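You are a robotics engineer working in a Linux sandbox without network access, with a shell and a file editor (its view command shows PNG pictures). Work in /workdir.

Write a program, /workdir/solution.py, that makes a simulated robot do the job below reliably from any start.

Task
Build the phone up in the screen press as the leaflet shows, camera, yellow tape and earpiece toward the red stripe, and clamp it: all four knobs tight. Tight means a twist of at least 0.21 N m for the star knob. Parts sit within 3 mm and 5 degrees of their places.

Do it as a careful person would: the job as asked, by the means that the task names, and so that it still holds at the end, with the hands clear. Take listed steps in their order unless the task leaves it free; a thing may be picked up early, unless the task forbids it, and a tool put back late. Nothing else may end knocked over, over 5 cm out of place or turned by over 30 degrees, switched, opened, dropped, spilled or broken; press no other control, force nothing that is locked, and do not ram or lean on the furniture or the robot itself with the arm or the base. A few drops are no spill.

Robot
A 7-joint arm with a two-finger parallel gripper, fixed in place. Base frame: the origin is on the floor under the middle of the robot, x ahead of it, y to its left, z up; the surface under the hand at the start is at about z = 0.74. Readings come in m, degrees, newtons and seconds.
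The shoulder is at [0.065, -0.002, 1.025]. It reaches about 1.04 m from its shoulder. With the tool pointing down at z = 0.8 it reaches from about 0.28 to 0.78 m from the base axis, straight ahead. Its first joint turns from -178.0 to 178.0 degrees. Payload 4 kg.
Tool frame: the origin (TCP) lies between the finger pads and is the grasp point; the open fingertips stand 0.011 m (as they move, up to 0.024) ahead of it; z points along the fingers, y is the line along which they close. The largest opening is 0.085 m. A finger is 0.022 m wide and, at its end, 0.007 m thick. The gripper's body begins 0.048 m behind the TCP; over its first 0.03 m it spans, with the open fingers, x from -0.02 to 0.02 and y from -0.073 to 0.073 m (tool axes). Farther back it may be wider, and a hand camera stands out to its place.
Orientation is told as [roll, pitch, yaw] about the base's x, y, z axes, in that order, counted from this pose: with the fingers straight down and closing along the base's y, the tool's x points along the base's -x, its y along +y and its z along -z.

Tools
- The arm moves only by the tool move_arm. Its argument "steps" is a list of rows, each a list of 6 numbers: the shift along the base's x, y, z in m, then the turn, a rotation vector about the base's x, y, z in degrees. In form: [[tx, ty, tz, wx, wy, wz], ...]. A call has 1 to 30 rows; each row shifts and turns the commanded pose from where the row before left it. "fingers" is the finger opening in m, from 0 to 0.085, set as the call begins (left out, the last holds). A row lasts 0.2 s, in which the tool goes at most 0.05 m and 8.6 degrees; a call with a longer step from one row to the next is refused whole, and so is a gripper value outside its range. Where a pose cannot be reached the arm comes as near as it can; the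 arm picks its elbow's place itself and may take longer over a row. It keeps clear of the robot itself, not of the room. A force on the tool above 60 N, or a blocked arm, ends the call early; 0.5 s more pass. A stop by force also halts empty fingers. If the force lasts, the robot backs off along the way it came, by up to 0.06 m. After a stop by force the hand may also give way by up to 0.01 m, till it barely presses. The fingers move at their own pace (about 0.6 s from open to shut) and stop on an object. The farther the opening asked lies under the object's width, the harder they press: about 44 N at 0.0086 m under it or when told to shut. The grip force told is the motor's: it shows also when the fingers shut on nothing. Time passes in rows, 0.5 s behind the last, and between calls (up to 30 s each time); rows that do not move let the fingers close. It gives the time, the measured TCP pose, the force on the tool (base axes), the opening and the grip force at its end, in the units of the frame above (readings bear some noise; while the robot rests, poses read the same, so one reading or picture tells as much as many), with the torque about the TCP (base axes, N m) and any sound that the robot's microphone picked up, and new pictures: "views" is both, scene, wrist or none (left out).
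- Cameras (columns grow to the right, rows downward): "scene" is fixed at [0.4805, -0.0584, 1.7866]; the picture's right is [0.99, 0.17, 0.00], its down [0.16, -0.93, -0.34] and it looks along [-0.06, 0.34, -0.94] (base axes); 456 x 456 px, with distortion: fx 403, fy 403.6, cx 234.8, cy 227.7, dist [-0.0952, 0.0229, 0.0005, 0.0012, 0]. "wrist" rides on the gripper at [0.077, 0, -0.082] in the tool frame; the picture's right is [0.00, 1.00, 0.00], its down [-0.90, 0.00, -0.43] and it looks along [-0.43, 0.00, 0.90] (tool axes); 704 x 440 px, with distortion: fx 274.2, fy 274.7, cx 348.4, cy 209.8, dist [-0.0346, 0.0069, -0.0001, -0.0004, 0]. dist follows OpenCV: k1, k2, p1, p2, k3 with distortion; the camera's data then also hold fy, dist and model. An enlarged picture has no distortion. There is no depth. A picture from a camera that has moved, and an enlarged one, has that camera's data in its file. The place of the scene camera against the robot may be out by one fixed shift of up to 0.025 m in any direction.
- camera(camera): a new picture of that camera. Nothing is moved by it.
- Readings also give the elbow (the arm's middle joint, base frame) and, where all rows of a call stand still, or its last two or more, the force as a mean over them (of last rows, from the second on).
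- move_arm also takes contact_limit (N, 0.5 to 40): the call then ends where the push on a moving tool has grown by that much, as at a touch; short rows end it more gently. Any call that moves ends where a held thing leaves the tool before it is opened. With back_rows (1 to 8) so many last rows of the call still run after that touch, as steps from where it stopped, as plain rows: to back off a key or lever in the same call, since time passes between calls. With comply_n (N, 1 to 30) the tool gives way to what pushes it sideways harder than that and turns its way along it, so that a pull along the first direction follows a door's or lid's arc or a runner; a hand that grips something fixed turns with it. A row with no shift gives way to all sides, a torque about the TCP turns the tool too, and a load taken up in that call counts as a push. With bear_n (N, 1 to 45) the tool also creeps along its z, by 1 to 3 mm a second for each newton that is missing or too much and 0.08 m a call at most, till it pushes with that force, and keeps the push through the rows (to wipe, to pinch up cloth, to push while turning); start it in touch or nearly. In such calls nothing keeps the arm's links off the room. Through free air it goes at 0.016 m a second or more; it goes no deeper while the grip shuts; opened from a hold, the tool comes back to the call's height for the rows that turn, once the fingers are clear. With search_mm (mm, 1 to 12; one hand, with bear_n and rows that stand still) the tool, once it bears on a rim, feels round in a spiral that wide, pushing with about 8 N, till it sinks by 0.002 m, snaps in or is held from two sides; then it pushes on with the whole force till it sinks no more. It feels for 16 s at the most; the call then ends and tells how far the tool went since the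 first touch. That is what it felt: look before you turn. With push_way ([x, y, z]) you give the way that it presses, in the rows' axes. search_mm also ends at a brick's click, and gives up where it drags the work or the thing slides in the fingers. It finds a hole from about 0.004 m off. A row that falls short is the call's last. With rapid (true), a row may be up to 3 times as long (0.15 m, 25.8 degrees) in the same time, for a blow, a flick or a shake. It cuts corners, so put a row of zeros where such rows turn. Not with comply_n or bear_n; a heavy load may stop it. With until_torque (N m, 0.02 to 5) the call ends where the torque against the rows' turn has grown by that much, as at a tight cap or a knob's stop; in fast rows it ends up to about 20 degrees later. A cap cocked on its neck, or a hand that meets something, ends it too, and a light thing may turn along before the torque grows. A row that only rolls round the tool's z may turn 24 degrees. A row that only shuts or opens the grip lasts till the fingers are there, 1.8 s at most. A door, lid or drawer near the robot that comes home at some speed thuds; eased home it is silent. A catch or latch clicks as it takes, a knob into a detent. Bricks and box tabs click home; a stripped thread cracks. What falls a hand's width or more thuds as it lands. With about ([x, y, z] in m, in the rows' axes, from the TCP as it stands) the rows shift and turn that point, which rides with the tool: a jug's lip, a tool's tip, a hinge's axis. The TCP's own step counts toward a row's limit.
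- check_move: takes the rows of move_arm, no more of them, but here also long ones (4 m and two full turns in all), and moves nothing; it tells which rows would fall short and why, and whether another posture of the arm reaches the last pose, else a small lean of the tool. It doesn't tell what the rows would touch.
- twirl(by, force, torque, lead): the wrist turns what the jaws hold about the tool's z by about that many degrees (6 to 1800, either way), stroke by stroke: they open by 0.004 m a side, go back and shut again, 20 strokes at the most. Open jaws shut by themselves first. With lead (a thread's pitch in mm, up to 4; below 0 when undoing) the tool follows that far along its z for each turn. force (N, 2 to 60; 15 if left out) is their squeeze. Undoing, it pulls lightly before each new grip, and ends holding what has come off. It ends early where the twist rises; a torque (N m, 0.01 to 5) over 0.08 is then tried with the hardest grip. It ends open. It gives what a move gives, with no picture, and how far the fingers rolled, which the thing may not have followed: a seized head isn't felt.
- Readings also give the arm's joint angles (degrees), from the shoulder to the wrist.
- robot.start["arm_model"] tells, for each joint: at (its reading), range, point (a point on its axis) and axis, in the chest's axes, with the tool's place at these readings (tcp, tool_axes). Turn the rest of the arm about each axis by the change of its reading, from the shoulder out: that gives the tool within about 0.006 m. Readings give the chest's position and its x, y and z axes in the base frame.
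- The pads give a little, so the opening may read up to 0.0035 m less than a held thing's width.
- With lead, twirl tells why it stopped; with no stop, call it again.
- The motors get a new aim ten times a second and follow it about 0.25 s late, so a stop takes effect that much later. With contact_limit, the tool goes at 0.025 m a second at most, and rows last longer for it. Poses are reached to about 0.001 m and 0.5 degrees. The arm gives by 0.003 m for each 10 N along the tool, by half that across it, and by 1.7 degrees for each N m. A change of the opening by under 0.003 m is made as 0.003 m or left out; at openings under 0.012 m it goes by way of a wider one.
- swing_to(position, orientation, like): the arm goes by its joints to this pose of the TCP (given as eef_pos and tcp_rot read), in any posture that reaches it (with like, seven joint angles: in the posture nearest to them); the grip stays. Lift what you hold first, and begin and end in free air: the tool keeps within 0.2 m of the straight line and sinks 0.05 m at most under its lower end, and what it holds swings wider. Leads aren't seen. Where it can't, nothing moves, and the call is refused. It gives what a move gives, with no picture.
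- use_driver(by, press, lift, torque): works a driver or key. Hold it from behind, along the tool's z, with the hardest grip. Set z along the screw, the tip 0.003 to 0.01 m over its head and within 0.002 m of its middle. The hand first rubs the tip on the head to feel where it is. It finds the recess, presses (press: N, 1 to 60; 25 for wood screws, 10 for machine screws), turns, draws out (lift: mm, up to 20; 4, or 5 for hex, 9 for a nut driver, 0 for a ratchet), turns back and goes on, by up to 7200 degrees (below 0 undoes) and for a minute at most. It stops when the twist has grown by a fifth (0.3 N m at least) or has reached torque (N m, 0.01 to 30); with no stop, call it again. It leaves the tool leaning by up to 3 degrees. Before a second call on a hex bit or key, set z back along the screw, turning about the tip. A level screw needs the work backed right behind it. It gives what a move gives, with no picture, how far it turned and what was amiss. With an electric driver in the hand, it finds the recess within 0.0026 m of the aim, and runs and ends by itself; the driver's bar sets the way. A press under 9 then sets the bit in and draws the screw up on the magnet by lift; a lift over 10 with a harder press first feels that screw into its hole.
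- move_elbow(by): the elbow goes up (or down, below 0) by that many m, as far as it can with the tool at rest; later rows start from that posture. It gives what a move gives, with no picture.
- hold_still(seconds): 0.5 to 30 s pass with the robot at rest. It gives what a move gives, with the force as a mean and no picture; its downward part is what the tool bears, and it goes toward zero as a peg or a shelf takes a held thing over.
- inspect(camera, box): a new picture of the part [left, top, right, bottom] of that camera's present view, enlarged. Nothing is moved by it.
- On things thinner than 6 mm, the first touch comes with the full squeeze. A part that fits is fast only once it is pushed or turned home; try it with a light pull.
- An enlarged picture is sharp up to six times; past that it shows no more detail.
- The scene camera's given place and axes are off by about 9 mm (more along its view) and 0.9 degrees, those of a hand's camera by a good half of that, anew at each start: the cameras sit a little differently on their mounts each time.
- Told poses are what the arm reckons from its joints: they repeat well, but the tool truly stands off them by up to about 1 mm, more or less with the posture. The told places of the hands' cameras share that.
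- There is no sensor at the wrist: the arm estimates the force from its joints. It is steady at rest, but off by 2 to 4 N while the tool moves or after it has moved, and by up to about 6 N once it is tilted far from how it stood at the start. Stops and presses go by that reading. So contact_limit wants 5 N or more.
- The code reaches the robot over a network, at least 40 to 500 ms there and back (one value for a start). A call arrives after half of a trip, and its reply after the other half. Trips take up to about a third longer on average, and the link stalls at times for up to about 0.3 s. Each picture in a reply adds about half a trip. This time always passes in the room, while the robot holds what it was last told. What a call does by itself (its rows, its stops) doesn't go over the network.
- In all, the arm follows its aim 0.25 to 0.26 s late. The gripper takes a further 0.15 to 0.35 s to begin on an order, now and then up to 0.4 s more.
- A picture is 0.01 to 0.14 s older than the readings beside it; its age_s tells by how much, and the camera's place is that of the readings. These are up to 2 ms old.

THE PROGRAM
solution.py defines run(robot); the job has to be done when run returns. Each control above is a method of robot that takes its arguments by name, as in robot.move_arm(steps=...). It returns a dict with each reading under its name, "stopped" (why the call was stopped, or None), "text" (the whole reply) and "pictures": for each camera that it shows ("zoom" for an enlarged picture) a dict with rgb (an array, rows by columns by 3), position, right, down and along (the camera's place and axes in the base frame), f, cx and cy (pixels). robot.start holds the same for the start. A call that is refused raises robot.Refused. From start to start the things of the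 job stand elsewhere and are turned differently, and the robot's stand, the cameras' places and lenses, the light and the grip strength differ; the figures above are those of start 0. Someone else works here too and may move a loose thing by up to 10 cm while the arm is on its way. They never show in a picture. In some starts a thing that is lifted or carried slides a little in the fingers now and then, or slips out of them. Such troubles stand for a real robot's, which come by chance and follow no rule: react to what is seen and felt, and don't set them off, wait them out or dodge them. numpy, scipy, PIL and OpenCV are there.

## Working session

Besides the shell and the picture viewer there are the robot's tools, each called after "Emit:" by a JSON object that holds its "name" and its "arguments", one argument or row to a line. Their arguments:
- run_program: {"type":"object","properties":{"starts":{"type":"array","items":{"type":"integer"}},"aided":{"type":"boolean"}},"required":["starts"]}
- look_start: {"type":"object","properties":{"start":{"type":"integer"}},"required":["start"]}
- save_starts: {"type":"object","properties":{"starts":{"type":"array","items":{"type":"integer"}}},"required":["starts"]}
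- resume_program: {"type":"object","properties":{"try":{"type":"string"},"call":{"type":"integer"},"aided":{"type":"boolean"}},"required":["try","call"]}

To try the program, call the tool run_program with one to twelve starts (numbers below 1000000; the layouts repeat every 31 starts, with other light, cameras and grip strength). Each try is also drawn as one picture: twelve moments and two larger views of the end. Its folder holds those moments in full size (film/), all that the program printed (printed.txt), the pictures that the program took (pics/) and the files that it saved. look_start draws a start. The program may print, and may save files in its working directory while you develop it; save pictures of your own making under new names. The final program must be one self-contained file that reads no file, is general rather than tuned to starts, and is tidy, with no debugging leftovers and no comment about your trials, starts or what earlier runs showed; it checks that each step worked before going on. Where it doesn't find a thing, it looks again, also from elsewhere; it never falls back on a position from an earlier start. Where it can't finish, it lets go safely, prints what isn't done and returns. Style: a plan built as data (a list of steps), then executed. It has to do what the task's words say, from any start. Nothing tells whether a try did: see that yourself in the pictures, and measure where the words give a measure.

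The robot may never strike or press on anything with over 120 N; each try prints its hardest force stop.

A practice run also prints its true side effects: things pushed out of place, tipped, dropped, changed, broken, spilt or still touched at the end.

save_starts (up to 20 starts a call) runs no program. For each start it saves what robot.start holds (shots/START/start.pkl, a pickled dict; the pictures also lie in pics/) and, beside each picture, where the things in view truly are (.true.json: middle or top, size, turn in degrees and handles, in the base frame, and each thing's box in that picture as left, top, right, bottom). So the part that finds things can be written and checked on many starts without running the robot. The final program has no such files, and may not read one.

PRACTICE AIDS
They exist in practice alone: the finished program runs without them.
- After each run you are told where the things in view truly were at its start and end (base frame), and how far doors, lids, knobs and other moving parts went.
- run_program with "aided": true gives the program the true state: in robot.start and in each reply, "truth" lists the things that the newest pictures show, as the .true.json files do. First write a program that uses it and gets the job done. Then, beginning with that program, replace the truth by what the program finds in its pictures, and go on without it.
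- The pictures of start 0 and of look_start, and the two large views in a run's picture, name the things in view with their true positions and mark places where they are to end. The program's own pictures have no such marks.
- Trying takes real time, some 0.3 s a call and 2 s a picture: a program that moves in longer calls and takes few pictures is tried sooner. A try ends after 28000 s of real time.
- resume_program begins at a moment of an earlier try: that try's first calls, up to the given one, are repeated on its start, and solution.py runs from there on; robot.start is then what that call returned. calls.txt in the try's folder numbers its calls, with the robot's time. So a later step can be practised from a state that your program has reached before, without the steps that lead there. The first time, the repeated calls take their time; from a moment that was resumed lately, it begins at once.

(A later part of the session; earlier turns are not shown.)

```bash
cd /workdir; cat src/45_recognise.py src/50_arm.py
```

```text
# ---------------------------------------------------------------- how a small part lies

SMALL_PAINTS = {STOP: ('blue',), KNOB: ('plain', 'yellow'), SPACER: ('yellow',)}
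SPINS = {STOP: np.arange(0, 360, 12), KNOB: np.arange(0, 60, 10), SPACER: [0]}

# The ways in which a part rests on a level top: which of its directions is up, and how
# many times it must be set down anew before it can be built in.
RESTS = {
    STOP: [((0, 0, 1), 0), ((-0.48, -0.48, 0.735), 0), ((-0.58, 0, 0.815), 0), ((0, -0.58, 0.815), 0),
           ((1, 0, 0), 1), ((0, 1, 0), 1), ((-1, -1, 0), 1), ((0, 0, -1), 2)],
    KNOB: [((0, 0, 1), 0), ((0, 0, -1), 2)] + [(turn(Z, spin) @ X, 1) for spin in (0, 15, 30, 45)],
    SPACER: [((0, 0, 1), 0), ((0, 0, -1), 0), ((1, 0, 0), 1)]}
CENTRES = {STOP: (2.1, 2.1, 5.8), KNOB: (0, 0, 12), SPACER: (0, 0, 5)}


def directions(count):
    """Evenly spread directions."""
    k = np.arange(count) + 0.5
    z, a = 1 - 2 * k / count, k * np.pi * (3 - np.sqrt(5))
    return np.vstack([Z, -Z, np.c_[np.sqrt(1 - z * z) * np.cos(a), np.sqrt(1 - z * z) * np.sin(a), z]])


@lru_cache(maxsize=None)
def attitudes(shape):
    """Evenly spread attitudes of a shape."""
    spins = np.array([turn(Z, spin) for spin in SPINS[shape]])
    return np.vstack([aligning(Z, axis) @ spins for axis in directions(300)])


@lru_cache(maxsize=None)
def set_downs(shape):
    """Directions to have up as a part is let go: each with the set-downs still needed and how far it tumbles."""
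    first = ups = directions(1000)
    corners = shape.points - np.array(CENTRES[shape]) * MM
    for _ in range(300):
        feet = corners[(ups @ corners.T).argmin(1)]
        ups = unit(ups + 0.01 * unit(feet - (feet * ups).sum(1)[:, None] * ups))
    counts = np.array([rest_of(shape, pose(aligning(up, Z)))[1] for up in ups])
    return [(a, counts[first @ a > np.cos(np.radians(14))].max(), angle(a, b))
            for k, (a, b) in enumerate(zip(first, ups)) if k < 2 or k % 2]


def patch(shape, view, near, others):
    """The mask of the part's paint about a place in a picture, or None."""
    shares = paints(view, 1.5)
    mask = sum(shares[..., PAINTS.index(paint)] for paint in SMALL_PAINTS[shape]) > 0.5
    scale = view.scale(near)
    mask &= ~view.cover(view.hand)
    if shape is KNOB:
        mask &= ~view.cover([(solid, T) for solid, T in others if solid.tint != 'red' and T[2, 3] > near[2] - 0.01])
    size = int(2.5 * MM * scale) | 1
    kernel = cv2.getStructuringElement(cv2.MORPH_ELLIPSE, (size, size))
    mask = cv2.morphologyEx(cv2.morphologyEx(np.uint8(mask), cv2.MORPH_CLOSE, kernel), cv2.MORPH_OPEN, kernel)
    _, labels, stats, middles = cv2.connectedComponentsWithStats(mask)
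    areas = stats[:, 4] / (scale * MM) ** 2
    off = np.linalg.norm(middles - view.project(near), axis=1) / scale
    fitting = [k for k in range(1, len(areas)) if areas[k] > 70 and off[k] < 0.022]
    return labels == min(fitting, key=lambda k: off[k]) if fitting else None


def outline_fit(shape, views, masks, near, turns):
    """For each attitude, the pose whose outlines come closest to the masks; the closest first."""
    normals, limits = [], []
    for view, mask in zip(views, masks):
        rays = view.rays(cv2.convexHull(cv2.findNonZero(np.uint8(mask))))
        sight = unit(rays.mean(0))
        side = aligning(Z, sight) @ circle(0, 0, 1 / MM, 0, 20).T
        slopes = ((rays / (rays @ sight)[:, None]) @ side).max(0)
        normals.append(unit(side.T - slopes[:, None] * sight))
        limits.append(normals[-1] @ (view.eye - near))
    normals, limits = np.vstack(normals), np.concatenate(limits)
    corners = np.float32(shape.points[ConvexHull(shape.points).vertices] - shape.middle)
    gaps = limits - np.vstack([(np.float32(normals @ some) @ corners.T).max(2)
                               for some in np.array_split(turns, 1 + len(turns) // 300)])
    places = gaps @ normals @ np.linalg.inv(normals.T @ normals + 0.02 * np.eye(3))
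    misfit = np.abs(gaps - places @ normals.T).mean(1)
    return [pose(turns[k], near + places[k] - turns[k] @ shape.middle) for k in np.argsort(misfit)[:400]]


def unlike(shape, poses, count, degrees):
    """The first few poses that differ from each other."""
    chosen = []
    for T in poses:
        gaps = (angle(T[:3, 2], other[:3, 2]) if shape is SPACER else apart(T, other)[1] for other in chosen)
        if len(chosen) < count and min(gaps, default=180) > degrees:
            chosen.append(T)
    return chosen


def lowest(shape, T):
    points = apply(T, shape.points)
    return points[points[:, 2].argmin()]


def rest_of(shape, T):
    """The pose nearest to T in which the part would rest, and its count of set-downs."""
    ups = [(unit(up), count) for up, count in RESTS[shape]]
    if shape is not STOP:
        ups[2:] = [(unit(np.r_[T[2, :2], 0]), 1)]
    up, count = max(ups, key=lambda rest: rest[0] @ T[2, :3])
    R, middle = aligning(T[:3, :3] @ up, Z) @ T[:3, :3], apply(T, shape.middle)
    return pose(R, middle - R @ shape.middle), count


def canonical(shape, T):
    """A spacer looks the same either way up and at any spin: give it its z up and its y level."""
    if shape is not SPACER:
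        return T
    R = turn(Z, heading(T[:3, 2] * np.sign(T[2, 2]))) @ turn(Y, min(angle(T[:3, 2], Z), angle(T[:3, 2], -Z)))
    return pose(R, apply(T, shape.middle) - R @ shape.middle)


def likeness(shape, T, views, masks):
    """How well a pose explains the masks and the paints in them, from 0 to 1."""
    shares = []
    for view, mask in zip(views, masks):
        cover = view.cover(placed(shape, T))
        shares.append((cover & mask).sum() / (cover | mask).sum())
        if shape is KNOB:
            star, hub = view.cover(placed(shape, T)[:-1]), view.cover(placed(shape, T)[-1:])
            hub &= True if T[:3, 2] @ (view.eye - apply(T, [0, 0, 8.5 * MM])) < 0 else ~star
            brass = mask & (paints(view, 1.5)[..., PAINTS.index('yellow')] > 0.5)
            shares[-1] -= 0.5 * (brass ^ hub).sum() / cover.sum()
    return np.mean(shares)


def recognise(shape, views, near, ground, others):
    """The best fit of a small part to enlarged pictures, and its lead over the other ways to lie."""
    seen = [(view, patch(shape, view, near, others)) for view in views]
    seen = [(view, mask) for view, mask in seen if mask is not None]
    if len(seen) < 2:
        return Fit(np.eye(4), 0.0, 0), 0.0
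    views, masks = zip(*seen)

    def worth(result):
        foot = lowest(shape, result.T)
        afloat = max(abs(foot[2] - ground(foot)) / MM - 2, 0)
        afloat += 1.5 * (ground(foot) > ground(apply(result.T, shape.middle)))
        return (result.score + likeness(shape, result.T, views, masks)) / 2 - min(0.04 * afloat, 0.2)

    resting = []
    for up, _ in RESTS[shape]:
        turns = np.array([turn(Z, yaw) @ aligning(unit(up), Z) for yaw in range(0, 360, 3)])
        if shape is not STOP and abs(up[2]) == 1:
            turns = turns[:20 if shape is KNOB else 1]
        for T in unlike(shape, outline_fit(shape, views, masks, near, turns), 14 if shape is KNOB else 2, 7):
            for level in {ground(near + 8 * MM * way) for way in (X, -X, Y, -Y)}:
                resting.append(slide(shape, shifted(T, Z * (level - lowest(shape, T)[2])), views, 7, others))
    resting.sort(key=lambda result: -result.score - 0.5 * likeness(shape, result.T, views, masks))
    starts = [result.T for result in resting[:4]]
    starts += [fit(shape, T, views, (4, 2), belief(T, (6, 6, 6), (40, 40, 40)), others, 0.1).T
               for T in unlike(shape, outline_fit(shape, views, masks, near, attitudes(shape)), 4, 28)]
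    fine = [fit(shape, T, views, (1.5, 1, 0.7, 0.4), belief(T, (4, 4, 4), (15, 15, 15)), others, 0.4) for T in starts]
    best, *rest = sorted((Fit(result.T, worth(result), result.count) for result in fine), key=lambda f: -f.score)
    rivals = [other.score for other in rest if 30 < angle(other.T[:3, 2], best.T[:3, 2]) < (150 if shape is SPACER else 181)]
    return best, best.score - max(rivals, default=0)


# ---------------------------------------------------------------- the arm

class Chain:
    """The arm's kinematics, from the model that the robot gives."""

    def __init__(self, start):
        model = start['arm_model']
        chest = pose(Rotation.from_matrix(np.transpose(start['chest axes'])).as_matrix(), start['chest position'])
        self.at, self.range = np.array(model['at']), np.array(model['range'])
        self.points = apply(chest, model['point'])
        self.axes = unit(np.array(model['axis']) @ chest[:3, :3].T)
        self.tool = chest @ pose(Rotation.from_matrix(np.transpose(model['tool_axes'])).as_matrix(), model['tcp'])
        self.shoulder = np.r_[self.points[0, :2], self.points[1, 2]]
        joints = [self.points[1], self.points[3], self.points[5], self.tool[:3, 3]]
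        self.upper, self.fore, self.hand = np.linalg.norm(np.diff(joints, axis=0), axis=1)

    def forward(self, joints):
        T = np.eye(4)
        for point, axis, change in zip(self.points, self.axes, joints - self.at):
            R = turn(axis, change)
            T = T @ pose(R, point - R @ point)
        return T @ self.tool

    @staticmethod
    def way(a, b, step):
        """The joint angles between two postures."""
        return np.linspace(a, b, int(np.abs(b - a).max() / step) + 3)[1:-1]

    def posture(self, T, spare=0.0):
        """Joint angles for a tool pose with the elbow up, or None where it is not reached with ease."""
        wrist = T[:3, 3] - self.hand * T[:3, 2] - self.shoulder
        span, out = np.linalg.norm(wrist), np.hypot(*wrist[:2])
        if span > self.upper + self.fore - 0.006 - spare or out < 0.17:
            return None
        elbow = np.arccos((span ** 2 - self.upper ** 2 - self.fore ** 2) / (2 * self.upper * self.fore))
        lift = np.arctan2(out, wrist[2]) - np.arctan2(self.fore * np.sin(elbow), self.upper + self.fore * np.cos(elbow))
        base, lift, elbow = heading(wrist), np.degrees(lift), np.degrees(elbow)
        R = (turn(Z, base) @ turn(Y, lift + elbow)).T @ T[:3, :3] @ turn(Z, 180)
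        bend = angle(R[:, 2], Z)
        joints = np.array([base, lift, 0, elbow, -heading(R[:, 2]), bend, -heading([-R[2, 0], R[2, 1]])])
        margin = np.array([5, 5, 5, 5, 40, 4, 8])
        inside = (joints > self.range[:, 0] + margin) & (joints < self.range[:, 1] - margin)
        return joints if inside.all() and bend > 14 else None


def tool_pose(reading):
    return pose(Rotation.from_euler('xyz', reading['tcp_rot'], degrees=True).as_matrix() @ DOWN, reading['eef_pos'])


def rows_between(A, B, step=0.04, spin=8.0):
    d = difference(B, A)
    row = np.r_[d[:3], np.degrees(d[3:])]
    n = int(max(1, np.ceil(np.linalg.norm(row[:3]) / step), np.ceil(np.linalg.norm(row[3:]) / spin)))
    return [(row / n).tolist()] * n


REST = [0.0] * 6


class Arm:
    """Moves and pictures. `T` is the tool's measured pose and `aim` the commanded one."""

    def __init__(self, robot):
        self.robot, self.chain = robot, Chain(robot.start)
        self.note(robot.start)
        self.aim = self.T
        self.lens = View(robot.start['pictures']['wrist'])
        self.camera = inv(self.T) @ self.lens.told
        self.cameras, self.mount = [], np.eye(4)

    def note(self, reading, still=False):
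        self.reading, self.still = reading, still
        self.T = tool_pose(reading)
        self.joints = np.array(reading['joint angles'])
        self.opening = reading['opening']
        self.force = np.array(reading['wrist_force'])
        if 'left the tool' in str(reading.get('stopped')):
            self.aim = self.T
            raise Slip('the part slipped out of the fingers')
        return reading

    def rows(self, rows, **options):
        """Run rows; tells whether they ran to their end."""
        for first in range(0, len(rows), 30):
            some = rows[first:first + 30]
            self.note(self.robot.move_arm(steps=some, **options))
            for row in some:
                self.aim = nudged(self.aim, np.r_[row[:3], np.radians(row[3:])])
            shift, spin = apart(self.aim, self.T)
            if self.reading['stopped'] or 'bear_n' in options or shift > 8 * MM or spin > 3:
                self.aim = self.T
                return False
        return True

    def line(self, T, step=0.04, **options):
        return self.rows(rows_between(self.aim, T, step) + [REST], **options)

    def shift(self, by, step=0.04, **options):
        return self.line(shifted(self.aim, by), step, **options)

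    def fingers(self, opening):
        self.rows([REST] * 2, fingers=float(np.clip(opening, 0, 0.085)))
        for _ in range(4):
            before = self.opening
            self.rows([REST])
            if abs(self.opening - before) < 0.15 * MM:
                break

    def swing(self, T, joints):
        """Go to a pose by the joints, or else by rows along the same way; tells whether it got there."""
        orientation = Rotation.from_matrix(T[:3, :3] @ DOWN).as_euler('xyz', degrees=True)
        try:
            self.note(self.robot.swing_to(position=T[:3, 3].tolist(), orientation=orientation.tolist(),
                                          like=joints.tolist()))
        except self.robot.Refused:
            way = [self.aim] + [self.chain.forward(q) for q in self.chain.way(self.joints, joints, 6)] + [T]
            return self.rows(sum(map(rows_between, way, way[1:]), []) + [REST])
        arrived = not self.reading['stopped'] and apart(T, self.T)[0] < 8 * MM
        self.aim = T if arrived else self.T
        return arrived

    def settle(self, T, room=3 * MM, within=0.2 * MM, tries=4):
        """Come to a pose exactly. The joints stick, so each try comes in by the same short run."""
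        sideways = unit(np.cross(Z, T[:3, 3] - self.chain.shoulder))
        aim = T
        for _ in range(tries):
            away = nudged(aim, np.r_[room * (sideways + Z), -T[:3, 2] * np.radians(1.2)])
            if not self.rows(rows_between(self.aim, away) + [REST] + rows_between(away, aim) + [REST]):
                return False
            self.rest()
            shift, spin = apart(T, self.T)
            if shift < within and spin < 0.2:
                break
            aim = nudged(aim, difference(T, self.T))
        return True

    def view(self, picture):
        """A picture from the hand. Each one also tells anew where the camera rides and where the tool stands."""
        view = View(picture, self.mount)
        self.cameras = self.cameras[-30:] + [inv(tool_pose(self.reading)) @ view.told]
        self.camera = nudged(self.camera, np.median([difference(T, self.camera) for T in self.cameras], 0))
        self.T = view.told @ inv(self.camera)
        view.hand = [(solid, self.T) for solid in hand_solids(self.opening)]
        return view

    def rest(self):
        """Wait till the arm has crept to its aim."""
        if not self.still:
            self.note(self.robot.hold_still(seconds=0.6), True)

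    def picture(self):
        self.rest()
        return self.view(self.robot.camera(camera='wrist')['pictures']['wrist'])

    def zoom(self, points, border=0.006):
        """An enlarged picture from the hand that shows the points."""
        self.rest()
        self.lens.T = self.T @ self.camera @ self.mount
        pixels = self.lens.project(points)
        extra = border * self.lens.scale(np.mean(points, 0))
        low, high = pixels.min(0) - extra, pixels.max(0) + extra
        size = self.lens.size
        half = size / 2 * np.clip(((high - low) / size).max(), 1 / 6, 0.99)
        middle = np.clip((low + high) / 2, half, size - half)
        box = np.round(np.r_[middle - half, middle + half]).astype(int).tolist()
        return self.view(self.robot.inspect(camera='wrist', box=box)['pictures']['zoom'])

    def looking(self, target, distance, R):
        """The tool pose, turned as R, that has the target at this distance in the picture's middle."""
        camera = self.camera @ self.mount
        return pose(R, target - R @ (distance * camera[:3, 2] + camera[:3, 3]))
```

```bash
cd /workdir; cat src/55_grips.py src/58_plan.py src/60_bench.py src/65_move.py
```

```text
# ---------------------------------------------------------------- how the parts can be held

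@dataclass
class Grips:
    """Poses of the tool in a part's frame, the part's width at each and how weak a hold that is."""
    poses: np.ndarray
    widths: np.ndarray
    weakness: np.ndarray

    def __add__(self, other):
        return Grips(*(np.concatenate(pair) for pair in zip(vars(self).values(), vars(other).values())))

    def __getitem__(self, some):
        return Grips(self.poses[some], self.widths[some], self.weakness[some])

    def leans(self, up):
        """How far the tool leans with this direction of the part up."""
        return np.degrees(np.arccos(np.clip(-self.poses[:, :3, 2] @ up, -1, 1)))

    def lowest(self, up, play):
        """The level of the fingertips' lowest corner along this direction, shut or opened by `play`."""
        x, y, z, origin = np.abs(self.poses[:, :3, 0] @ up), np.abs(self.poses[:, :3, 1] @ up), \
            self.poses[:, :3, 2] @ up, self.poses[:, :3, 3] @ up
        return np.minimum(*(origin + z * fingertip(opening) - x * 11 * MM - y * (opening / 2 + 7.5 * MM)
                            for opening in (self.widths, self.widths + play)))


def grips_at(axis, way, points, width, weakness):
    """The grips that close along `axis`, point along `way` and have the fingertips at the points (mm)."""
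    poses = [pose(R, point * MM - way * fingertip(width * MM))
             for R in (np.column_stack([np.cross(y, way), y, way]) for y in (axis, -axis)) for point in points]
    return Grips(np.array(poses).reshape(-1, 4, 4), np.full(len(poses), width * MM), np.tile(weakness, 2))


def slanted_grips(axis, width, corner, across, along, weakness=0.0):
    """Grips from all sides on a patch (mm) that both pads can press."""
    spots = np.array(corner) + [a * np.array(across) + b * np.array(along)
                                for a, b in product(np.linspace(0, 1, 7), np.linspace(0, 1, 13))]
    axis, middle, grips = unit(axis), spots.mean(0), []
    depth, aside = np.array(list(product(np.arange(-1, 10), (0, -3, 3, -6, 6)))).T[:, :, None]
    for way in (turn(axis, spin) @ (-Z if abs(axis[2]) < 0.5 else X) for spin in range(0, 360, 5)):
        side = np.cross(axis, way)
        share = (((spots - middle) @ way < depth - 1) & (np.abs((spots - middle) @ side - aside) < 10.5)).mean(1)
        cost = weakness + 6 * (1 - share) ** 2 + np.abs(aside[:, 0]) / 8 + np.abs(depth[:, 0] - 7) / 10
        grips.append(grips_at(axis, way, (middle + depth * way + aside * side)[share > 0.3], width, cost[share > 0.3]))
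    return sum(grips[1:], grips[0])


def edge_grips(axis, width, length, top, deepest=-6.5, middle=0.0, weakness=0.0):
    """Grips from above on two edges (mm) of a flat part. The deeper, the farther it can slide and still be held."""
    spots = [(aside, tips) for aside in (0, 6, -6, 14, -14, 26, -26, 40, -40) for tips in np.arange(top - 1.5, deepest - 0.1, -0.5)
             if abs(aside) < length / 2 - 6]
    points = np.array([(middle + aside) * np.abs(np.cross(axis, Z)) + tips * Z for aside, tips in spots])
    cost = np.array([weakness + abs(aside) / 10 + abs(top - tips - 11.5) / 2 for aside, tips in spots])
    some = [grips_at(axis, turn(axis, lean) @ -Z, points, width, cost + abs(lean) / 5) for lean in (0, -15, 15)]
    return sum(some[1:], some[0])


@lru_cache(maxsize=None)
def grips_of(shape):
    if shape is STOP:
        return (slanted_grips(Y, 21, (-6, 4.5, 0), (9, 0, 0), (0, 0, 12))
                + slanted_grips(X, 21, (4.5, -6, 0), (0, 9, 0), (0, 0, 12))
                + slanted_grips((1, -1, 0), 29.7, (4.5, 4.5, 0), (0, 0, 0), (0, 0, 12), 0.5)
                + slanted_grips(Z, 23, (-1.8, -1.8, 2), (3.6, 0, 0), (0, 3.6, 0), 3))
    if shape is SPACER:
        return sum((slanted_grips(turn(Z, spin) @ X, 19, (0, 0, 0), (0, 0, 0), (0, 0, 10))
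                    for spin in range(0, 180, 15)), slanted_grips(Z, 10, (-6, -6, 5), (12, 0, 0), (0, 12, 0), 1))
    if shape is KNOB:
        some = [slanted_grips(turn(Z, spin) @ X, 28.5, (0, 0, 9), (0, 0, 0), (0, 0, 10.5)) for spin in range(0, 180, 30)]
        return sum(some[1:], some[0])
    if shape is BOARD:
        return (edge_grips(X, 36.8, 50, 1.2) + edge_grips(Y, 50, 36.8, 1.2, weakness=0.5)
                + edge_grips(Y, 44, 23, 3.9, 1.7, -5))
    if shape is BATTERY:
        return edge_grips(X, 56.4, 50, 4.5) + edge_grips(Y, 50, 56.4, 4.5, weakness=0.5)
    half_x, half_y, top = shape.points.max(0) / MM
    return edge_grips(X, 2 * half_x, 2 * half_y, top) if shape is BAR else edge_grips(Y, 2 * half_y, 2 * half_x, top)


# ---------------------------------------------------------------- the job

@dataclass(eq=False)
class Fitting:
    """A step of the leaflet: parts of one shape, and their seats on the press.

    `entry`: how high (mm) over its seat a part first meets anything.
    `thread`: how much (mm) of that way it is screwed.
    `push`: the force (N) that takes it down.
    `yaws`: the turns about z that leave it the same.
    `lean`: how far the hand may lean while it sets the part in.
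    `guide`: the thing whose edges show where the seat is.
    """
    name: str
    shape: Shape
    seats: list
    entry: float
    thread: float = 0.0
    push: float = 6.0
    yaws: tuple = (0,)
    lean: float = 16.0
    guide: Shape = PRESS


@dataclass(eq=False)
class Clamping:
    """The knobs are turned by `turn` degrees at a time, crosswise, till each holds against `torque` (N m)."""
    name: str
    knobs: Fitting
    turn: float
    torque: float


def seat(x, y, z, yaw=0):
    return flat(x * MM, y * MM, z * MM, yaw)


ANY_YAW, LEAD = tuple(range(0, 360, 30)), 1.25
KNOBS = Fitting('star knobs', KNOB, [seat(x, y, 40.1) for x, y in STUDS], 7.4, thread=6.4, push=4, yaws=ANY_YAW, lean=1)
PLAN = [
    Fitting('corner stops', STOP, [seat(x, y, 0, 90 * k) for k, (x, y) in enumerate(HOLES)], 9.5, push=10, lean=23),
    Fitting('housing', HOUSING, [seat(0, 0, 0)], 13.5),
    Fitting('logic board', BOARD, [seat(39.6, 0, 2.2)], 5.8, guide=HOUSING),
    Fitting('battery', BATTERY, [seat(-12.95, 0, 2.2)], 5.8, guide=HOUSING),
    Fitting('screen', SCREEN, [seat(0, 0, 8)], 5.5),
    Fitting('pressure pad', PAD, [seat(0, 0, 11.3)], 2.2, yaws=(0, 180)),
    Fitting('clamp bars', BAR, [seat(x, 0, 20.1) for x in (-32, 32)], 27.4, yaws=(0, 180)),
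    Fitting('spacers', SPACER, [seat(x, y, 30.1) for x, y in STUDS], 17.4, yaws=ANY_YAW, lean=23),
    KNOBS,
    Clamping('clamp', KNOBS, turn=140, torque=0.4)]


# ---------------------------------------------------------------- what is known of the bench

TABLE_LEVEL, REACH = 0.74, 0.98
FLAT_PARTS = {HOUSING: 1, BOARD: 1, BATTERY: 1, SCREEN: 1, PAD: 1, BAR: 2}
PHONE_PARTS, SMALL_PARTS = (HOUSING, BOARD, BATTERY, SCREEN, PAD), (STOP, KNOB, SPACER)
ROUGH = {STOP: cylinder(0, 0, 15, -12, 12), KNOB: cylinder(0, 0, 17, -12, 14), SPACER: cylinder(0, 0, 12, -12, 6)}


@dataclass(eq=False)
class Thing:
    """A part. Until it is `measured`, a small part's pose tells no more than its place."""
    shape: Shape
    T: np.ndarray
    measured: bool = False
    doubt: float = 0.0

    @property
    def rough(self):
        return self.shape in ROUGH and not self.measured

    @property
    def middle(self):
        return self.T[:3, 3] if self.rough else apply(self.T, self.shape.middle)

    @property
    def solids(self):
        return [ROUGH[self.shape]] if self.rough else self.shape.solids


class Bench:
    """The table, the fixtures on it, the loose parts and those that are built in."""

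    def __init__(self, shoulder):
        self.shoulder, self.level, self.outline = shoulder, TABLE_LEVEL, None
        self.fixtures, self.loose, self.built = {}, [], []
        self.duds, self.spots = [], []

    @property
    def press(self):
        return self.fixtures[PRESS]

    def vacant(self, step):
        """The seats of a step that have no part yet."""
        return [T for T in (self.press @ place for place in step.seats)
                if not any(thing.shape is step.shape and gap(thing.T[:3, 3], T[:3, 3]) < 0.02 for thing in self.built)]

    def inland(self, points):
        """How far points lie inside the table's edge."""
        return -(points[..., :2] @ self.outline[:, :2].T + self.outline[:, 2]).max(-1)

    def bodies(self, but=None):
        fixed = [(solid, T) for shape, T in self.fixtures.items() for solid in shape.solids]
        return fixed + [(solid, thing.T) for thing in self.built + self.loose
                        if thing is not but and not thing.rough for solid in thing.solids]

    def firm(self, but=None):
        """The obstacles that must not be touched."""
        result = [Box(pose(p=(0, 0, self.level - 1)), np.array([3, 3, 1.0]))]
        for shape, T in self.fixtures.items():
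            if shape is LEAFLET:
                result += boxes([block(-216, 216, 0, 345, -40, 3)], T @ LEAFLET_LEAN)
                result += boxes([block(-216, 216, 160, 260, 0, 150), block(-216, 216, 10, 260, 0, 6)], T)
            else:
                result += boxes(shape.solids, T)
        for thing in self.built + [thing for thing in self.loose if thing.shape in FLAT_PARTS]:
            if thing is not but:
                result += boxes(thing.solids, thing.T)
        return result

    def movable(self, but=None):
        return [box for thing in self.loose if thing is not but and thing.shape in SMALL_PARTS
                for box in boxes(thing.solids, thing.T)]

    def ground(self, point):
        """The height of what a thing at this place lies on."""
        heights = [self.level]
        for shape, T in self.fixtures.items():
            for box in boxes(shape.solids, T) if shape is not LEAFLET else ():
                if box.half[:2].min() > 8 * MM and (np.abs(apply(inv(box.T), point))[:2] < box.half[:2]).all():
                    heights.append(box.T[2, 3] + box.half[2])
        return max(heights)

    def chart(self, views, middle, half, cell=2 * MM):
        """A chart of a place, and which of its cells are free table top."""
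        screens = placed(LEAFLET, self.fixtures[LEAFLET]) if LEAFLET in self.fixtures else []
        chart = Chart(views, np.r_[middle[:2], self.level + 14 * MM], half, cell, screens)
        near = np.linalg.norm((chart.points - self.shoulder)[..., :2], axis=-1) < REACH
        if self.outline is None:
            _, labels, stats, _ = cv2.connectedComponentsWithStats(np.uint8(chart.shares['table'] > 0.6))
            if len(stats) < 2 or stats[1:, 4].max() * cell ** 2 < 0.05:
                raise Trouble('the table is not in sight')
            table = labels == 1 + stats[1:, 4].argmax()
            edge = table & (cv2.erode(np.uint8(table), None, borderValue=0) == 0)
            self.outline = ConvexHull(chart.points[edge][:, :2]).equations
        return chart, near & chart.seen & (self.inland(chart.points) > -12 * MM)

    def find_fixtures(self, views):
        chart, free = self.chart(views, self.shoulder, REACH + 0.1, 2.5 * MM)
        for shape in (LEAFLET, PRESS, TRAY, RACK):
            T, score = chart.find(shape.pattern, free)
            if score > 0.6 and not (shape is PRESS and PRESS in self.fixtures):
                T[2, 3] = self.level + (PRESS_HEIGHT * MM if shape is PRESS else 0)
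                if shape is not PRESS:
                    T = fit(shape, T, views, (10, 5, 2), belief(T, (8, 8, 0.1), (0.01, 0.01, 3)), self.bodies()).T
                self.fixtures[shape] = T
                taken = (T @ flat(0, 0.5), 215, 500) if shape is LEAFLET else (T, 95, 66)
                free &= ~chart.inside(*taken)

    def find_flat(self, shape, chart, free):
        """The likeliest place of a flat part in a chart, or None."""
        for thing in self.built + self.loose:
            if thing.shape in FLAT_PARTS:
                free = free & ~chart.inside(thing.T, *(thing.shape.points.max(0)[:2] / MM))
        T, score = chart.find(shape.pattern, free & (self.inland(chart.points) > 0.02))
        T[2, 3] = self.level + REST_HEIGHT * MM
        return Thing(shape, T) if score > 0.6 else None

    def missing(self, shape):
        """How many parts of a shape are not accounted for."""
        return FLAT_PARTS.get(shape, 4) - sum(thing.shape is shape for thing in self.built + self.loose)

    def find_small(self, chart, free):
        """Add the small parts in a chart that are not yet listed."""
        bare = ~chart.inside(self.press, 99, 70) & ~chart.inside(self.press, 118, 15)
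        for thing in self.built + self.loose:
            if thing.shape in FLAT_PARTS:
                bare &= ~chart.inside(thing.T, *(thing.shape.points.max(0)[:2] / MM + 4))
        for shape, paint, core, areas in ((STOP, 'blue', 6, (110, 1400)), (KNOB, 'plain', 10, (190, 1900)),
                                          (SPACER, 'yellow', 3, (130, 1100))):
            size = int(core * MM / chart.cell) | 1
            mask = cv2.morphologyEx(np.uint8((chart.shares[paint] > 0.5) & free & bare), cv2.MORPH_OPEN,
                                    cv2.getStructuringElement(cv2.MORPH_ELLIPSE, (size, size)))
            count, labels = cv2.connectedComponents(mask)
            found = []
            for blob in (labels == k for k in range(1, count)):
                middle, area = chart.points[blob].mean(0), blob.sum() * (chart.cell / MM) ** 2
                away = np.linalg.norm(chart.points - middle, axis=-1) / MM
                ring = (away > 21) & (away < 27) & bare
                alone = (chart.shares['ground'] + chart.shares['blue'])[ring].mean() if ring.any() else 0
                quality = (chart.shares[paint][blob].mean() * alone * min(self.inland(middle) / 0.03 + 0.7, 1)
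                           * 0.75 ** sum(kind is shape and gap(place, middle) < 0.02 for kind, place in self.duds))
                listed = any(gap(thing.middle, middle) < 17 * MM for thing in self.loose
                             if thing.shape is shape or (thing.shape, shape) == (KNOB, SPACER))
                if areas[0] < area < areas[1] and away[blob].max() < 35 and quality > 0.35 and not listed:
                    found.append(Thing(shape, flat(*middle[:2], self.ground(middle) + 12 * MM), doubt=1 - quality))
            self.loose += sorted(found, key=lambda thing: thing.doubt)[:max(self.missing(shape), 0)]

    def refresh(self, views, middle, half=0.14):
        """Bring the list of the small parts about a place up to date."""
        chart, free = self.chart(views, middle, half)
        for thing in [thing for thing in self.loose if thing.shape in SMALL_PARTS]:
            spot = chart.inside(flat(*thing.middle), 9, 9)
            paint = sum(chart.shares[paint] for paint in SMALL_PAINTS[thing.shape])
            if spot.sum() > 50 and chart.seen[spot].all() and paint[spot].mean() < 0.25:
                self.loose.remove(thing)
        self.find_small(chart, free)

    def find_parts(self, views):
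        """List anew all parts that are not built in, and the bare spots to set one down on."""
        chart, free = self.chart(views, self.shoulder, REACH)
        self.loose = []
        for shape in FLAT_PARTS:
            home = self.fixtures.get(RACK if shape is BAR else TRAY)
            areas = [free] if home is None else [free & chart.inside(home, 150, 150), free]
            for _ in range(self.missing(shape)):
                thing = next(filter(None, (self.find_flat(shape, chart, area) for area in areas)), None)
                self.loose += [thing] if thing else []
        self.find_small(chart, free)
        room = np.maximum(*(cv2.distanceTransform(cv2.medianBlur(np.uint8(free & (chart.shares[paint] > 0.5)), 5),
                                                  cv2.DIST_L2, 5) for paint in ('table', 'wood')))
        self.spots = [(point, space) for point, space in zip(chart.points[::10, ::10].reshape(-1, 3),
                                                             room[::10, ::10].ravel() * chart.cell) if space > 0.03]

    def bare_spots(self, but=None):
        """Places with room about them that the hand reaches from all sides, the best first."""
        def cost(spot):
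            point, space = spot
            space = min([space] + [gap(point, thing.middle) - thing.shape.radius
                                   for thing in self.loose if thing is not but])
            leaflet = apply(inv(self.fixtures[LEAFLET]), point)[:2] if LEAFLET in self.fixtures else np.ones(2)
            beside = np.linalg.norm(np.maximum(np.abs(leaflet - [0, 0.13]) - [0.21, 0.13], 0))
            return (abs(gap(point, self.shoulder) - 0.53) * 2 + max(0.08 - space, 0) * 10 + max(0.2 - beside, 0) * 2
                    + 0.2 * gap(point, self.press[:3, 3]))

        return [np.r_[point[:2], self.ground(point)] for point, _ in sorted(self.spots, key=cost)]
# ---------------------------------------------------------------- getting about and looking

OPEN = 0.085


class Scout:
    """Takes the hand about the bench without touching anything, and measures with its camera."""

    def __init__(self, robot):
        self.arm = Arm(robot)
        self.bench = Bench(self.arm.chain.shoulder)
        self.held = None

    def outward(self, point):
        return unit((point - self.bench.shoulder) * [1, 1, 0])

    def hull(self):
        """Points on the hand and on what it holds, in the tool's frame."""
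        points = [hand_skin(self.arm.opening)]
        if self.held:
            points.append(apply(self.held.T, part_skin(self.held.shape)))
        return np.vstack(points)

    def aloft(self, azimuth, out=0.52):
        """A pose high over the bench, with the wrist in the middle of its range."""
        return pose(turn(Z, azimuth - 90) @ DOWN,
                    self.bench.shoulder * [1, 1, 0] + turn(Z, azimuth) @ [out, 0, self.bench.level + 0.3])

    def travel(self, goal):
        """Swing to a pose, by the lowest route that is clear."""
        arm, chain = self.arm, self.arm.chain
        points, obstacles = self.hull(), self.bench.firm() + self.bench.movable()
        ends = [clearance(apply(T, points), obstacles) for T in (arm.T, goal)]

        def clear(a, b):
            for T in map(chain.forward, chain.way(a, b, 2.5)):
                need = min([14 * MM] + [room - 3 * MM + 0.3 * apart(T, end)[0] for room, end in zip(ends, (arm.T, goal))])
                if clearance(apply(T, points), obstacles) < need:
                    return False
            return True

        def raised(T, by):
            options = (shifted(T, by * (Z - back * self.outward(T[:3, 3]))) for back in (0, 0.5, 1, 2))
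            return next((T for T in options if chain.posture(T) is not None), T)

        routes = [[]]
        for by in (0.03, 0.06, 0.1, 0.15):
            routes += [[raised(goal, by)], [raised(arm.T, by)], [raised(arm.T, by), raised(goal, by)]]
        hubs = [self.aloft(heading(self.outward(T[:3, 3])), 0.45) for T in (arm.T, goal)]
        routes += [hubs, [raised(arm.T, 0.08)] + hubs + [raised(goal, 0.08)]]
        for route in routes:
            postures = [chain.posture(T) for T in route + [goal]]
            if all(q is not None for q in postures) and all(map(clear, [arm.joints] + postures, postures)):
                for T, joints in zip(route + [goal], postures):
                    if not arm.swing(T, joints):
                        raise Trouble('the arm was stopped on its way')
                return
        raise Trouble('no clear way for the arm')

    def viewpoint(self, target, distances, earlier=(), leans=(0, 20, 35), outline=None):
        """A free tool pose that sees the target, from another side than the earlier views did."""
        arm, out = self.arm, self.outward(target)
        options = []
        for distance, lean, yaw in product(distances, leans, range(-180, 180, 20)):
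            T = arm.looking(target, distance, turn(np.cross(out, Z), lean) @ turn(Z, heading(out) + yaw) @ DOWN)
            joints = arm.chain.posture(T, 0.01)
            if joints is not None:
                eye = (T @ arm.camera)[:3, 3]
                spread = min([angle(eye - target, view.eye - target) for view in earlier] + [48])
                cost = (np.abs(joints - arm.joints).max() / 25 + abs(lean) / 4 + (distance - distances[0]) * 100
                        + max(angle(eye - target, Z) - 35, 0) / 2 - spread / 2)
                options.append((cost, len(options), T, eye))
        points, obstacles = self.hull(), self.bench.firm() + self.bench.movable()
        tall = placed(LEAFLET, self.bench.fixtures[LEAFLET]) if LEAFLET in self.bench.fixtures else []
        for _, _, T, eye in sorted(options):
            hidden = any(solid.hides(apply(inv(at), eye), apply(inv(at), [target])).any() for solid, at in tall)
            if not hidden and clearance(apply(T, points), obstacles) > 15 * MM:
                return T
        raise Trouble('no place to look from')

    def sweep(self, out=0.52):
        """Pictures from above, to both sides for as far as the table goes."""
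        first, views = 18 * round(heading(self.outward(self.arm.T[:3, 3])) / 18), []
        for step in (18, -18):
            for azimuth in np.arange(first + min(step, 0), np.sign(step) * 91, step):
                self.travel(self.aloft(azimuth, out))
                views.append(self.arm.picture())
                ahead = apply(flat(*self.bench.shoulder[:2], self.bench.level, azimuth - 8 + step / 2),
                              [(r, y, 0) for r in np.arange(0.4, 0.8, 0.02) for y in (-0.02, 0, 0.02)])
                seen = views[-1].sample(paints(views[-1])[..., 0], views[-1].project(ahead)[None])
                if seen.mean() < 0.03 and abs(azimuth - first) > 20:
                    break
        return views

    def calibrate(self):
        """Find the camera's true place on the hand, and the press's, from pictures of the press."""
        arm, bench = self.arm, self.bench
        views, found = [], []
        for leans in ((0, 10, 20),) * 4 + ((25, 30, 15),) * 2 + ((-20, -10, 15),):
            self.travel(self.viewpoint(bench.press[:3, 3], (0.26, 0.3), views, leans))
            views.append(arm.zoom(apply(bench.press, PRESS.points), 0.02))
            starts = (shifted(bench.press, depth * MM * views[-1].T[:3, 2]) for depth in (-14, -7, 0, 7, 14))
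            result = max((locate(PRESS, T, views[-1:], 24, belief(T, (15, 15, 8), (1, 1, 3))) for T in starts),
                         key=lambda result: result.score)
            if result.score > 0.75:
                found.append(match(PRESS, result.T, views[-1], 0.6 * MM))
        if len(found) < 4:
            raise Trouble('the press is not seen well enough')

        def errors(d):
            for view in views:
                view.T = view.told @ nudged(arm.mount, d[:6])
            press = nudged(bench.press, d[6:])
            level = press[2, :2] / np.radians(0.01)
            return np.r_[np.concatenate([m.errors(press) * m.weights for m in found]) / (0.3 * MM), level,
                         d[:3] / (5 * MM), d[3:6] / np.radians(0.6)]

        d = least_squares(errors, np.zeros(12), loss='soft_l1', x_scale=MM).x
        arm.mount, bench.fixtures[PRESS] = nudged(arm.mount, d[:6]), levelled(nudged(bench.press, d[6:]))
        bench.level = bench.press[2, 3] - PRESS_HEIGHT * MM

    def survey(self):
        """Find the fixtures and the parts."""
        arm, bench, views = self.arm, self.bench, []
        for out in (0.52, 0.62, 0.42):
            views += self.sweep(out)
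            bench.outline = None
            bench.find_fixtures(views)
            if PRESS in bench.fixtures:
                break
        else:
            raise Trouble('the press is not in sight')
        self.calibrate()
        for view in views:
            view.T = view.told @ arm.mount
        bench.fixtures = {PRESS: bench.press}
        bench.find_fixtures(views)
        bench.find_parts(views)
```

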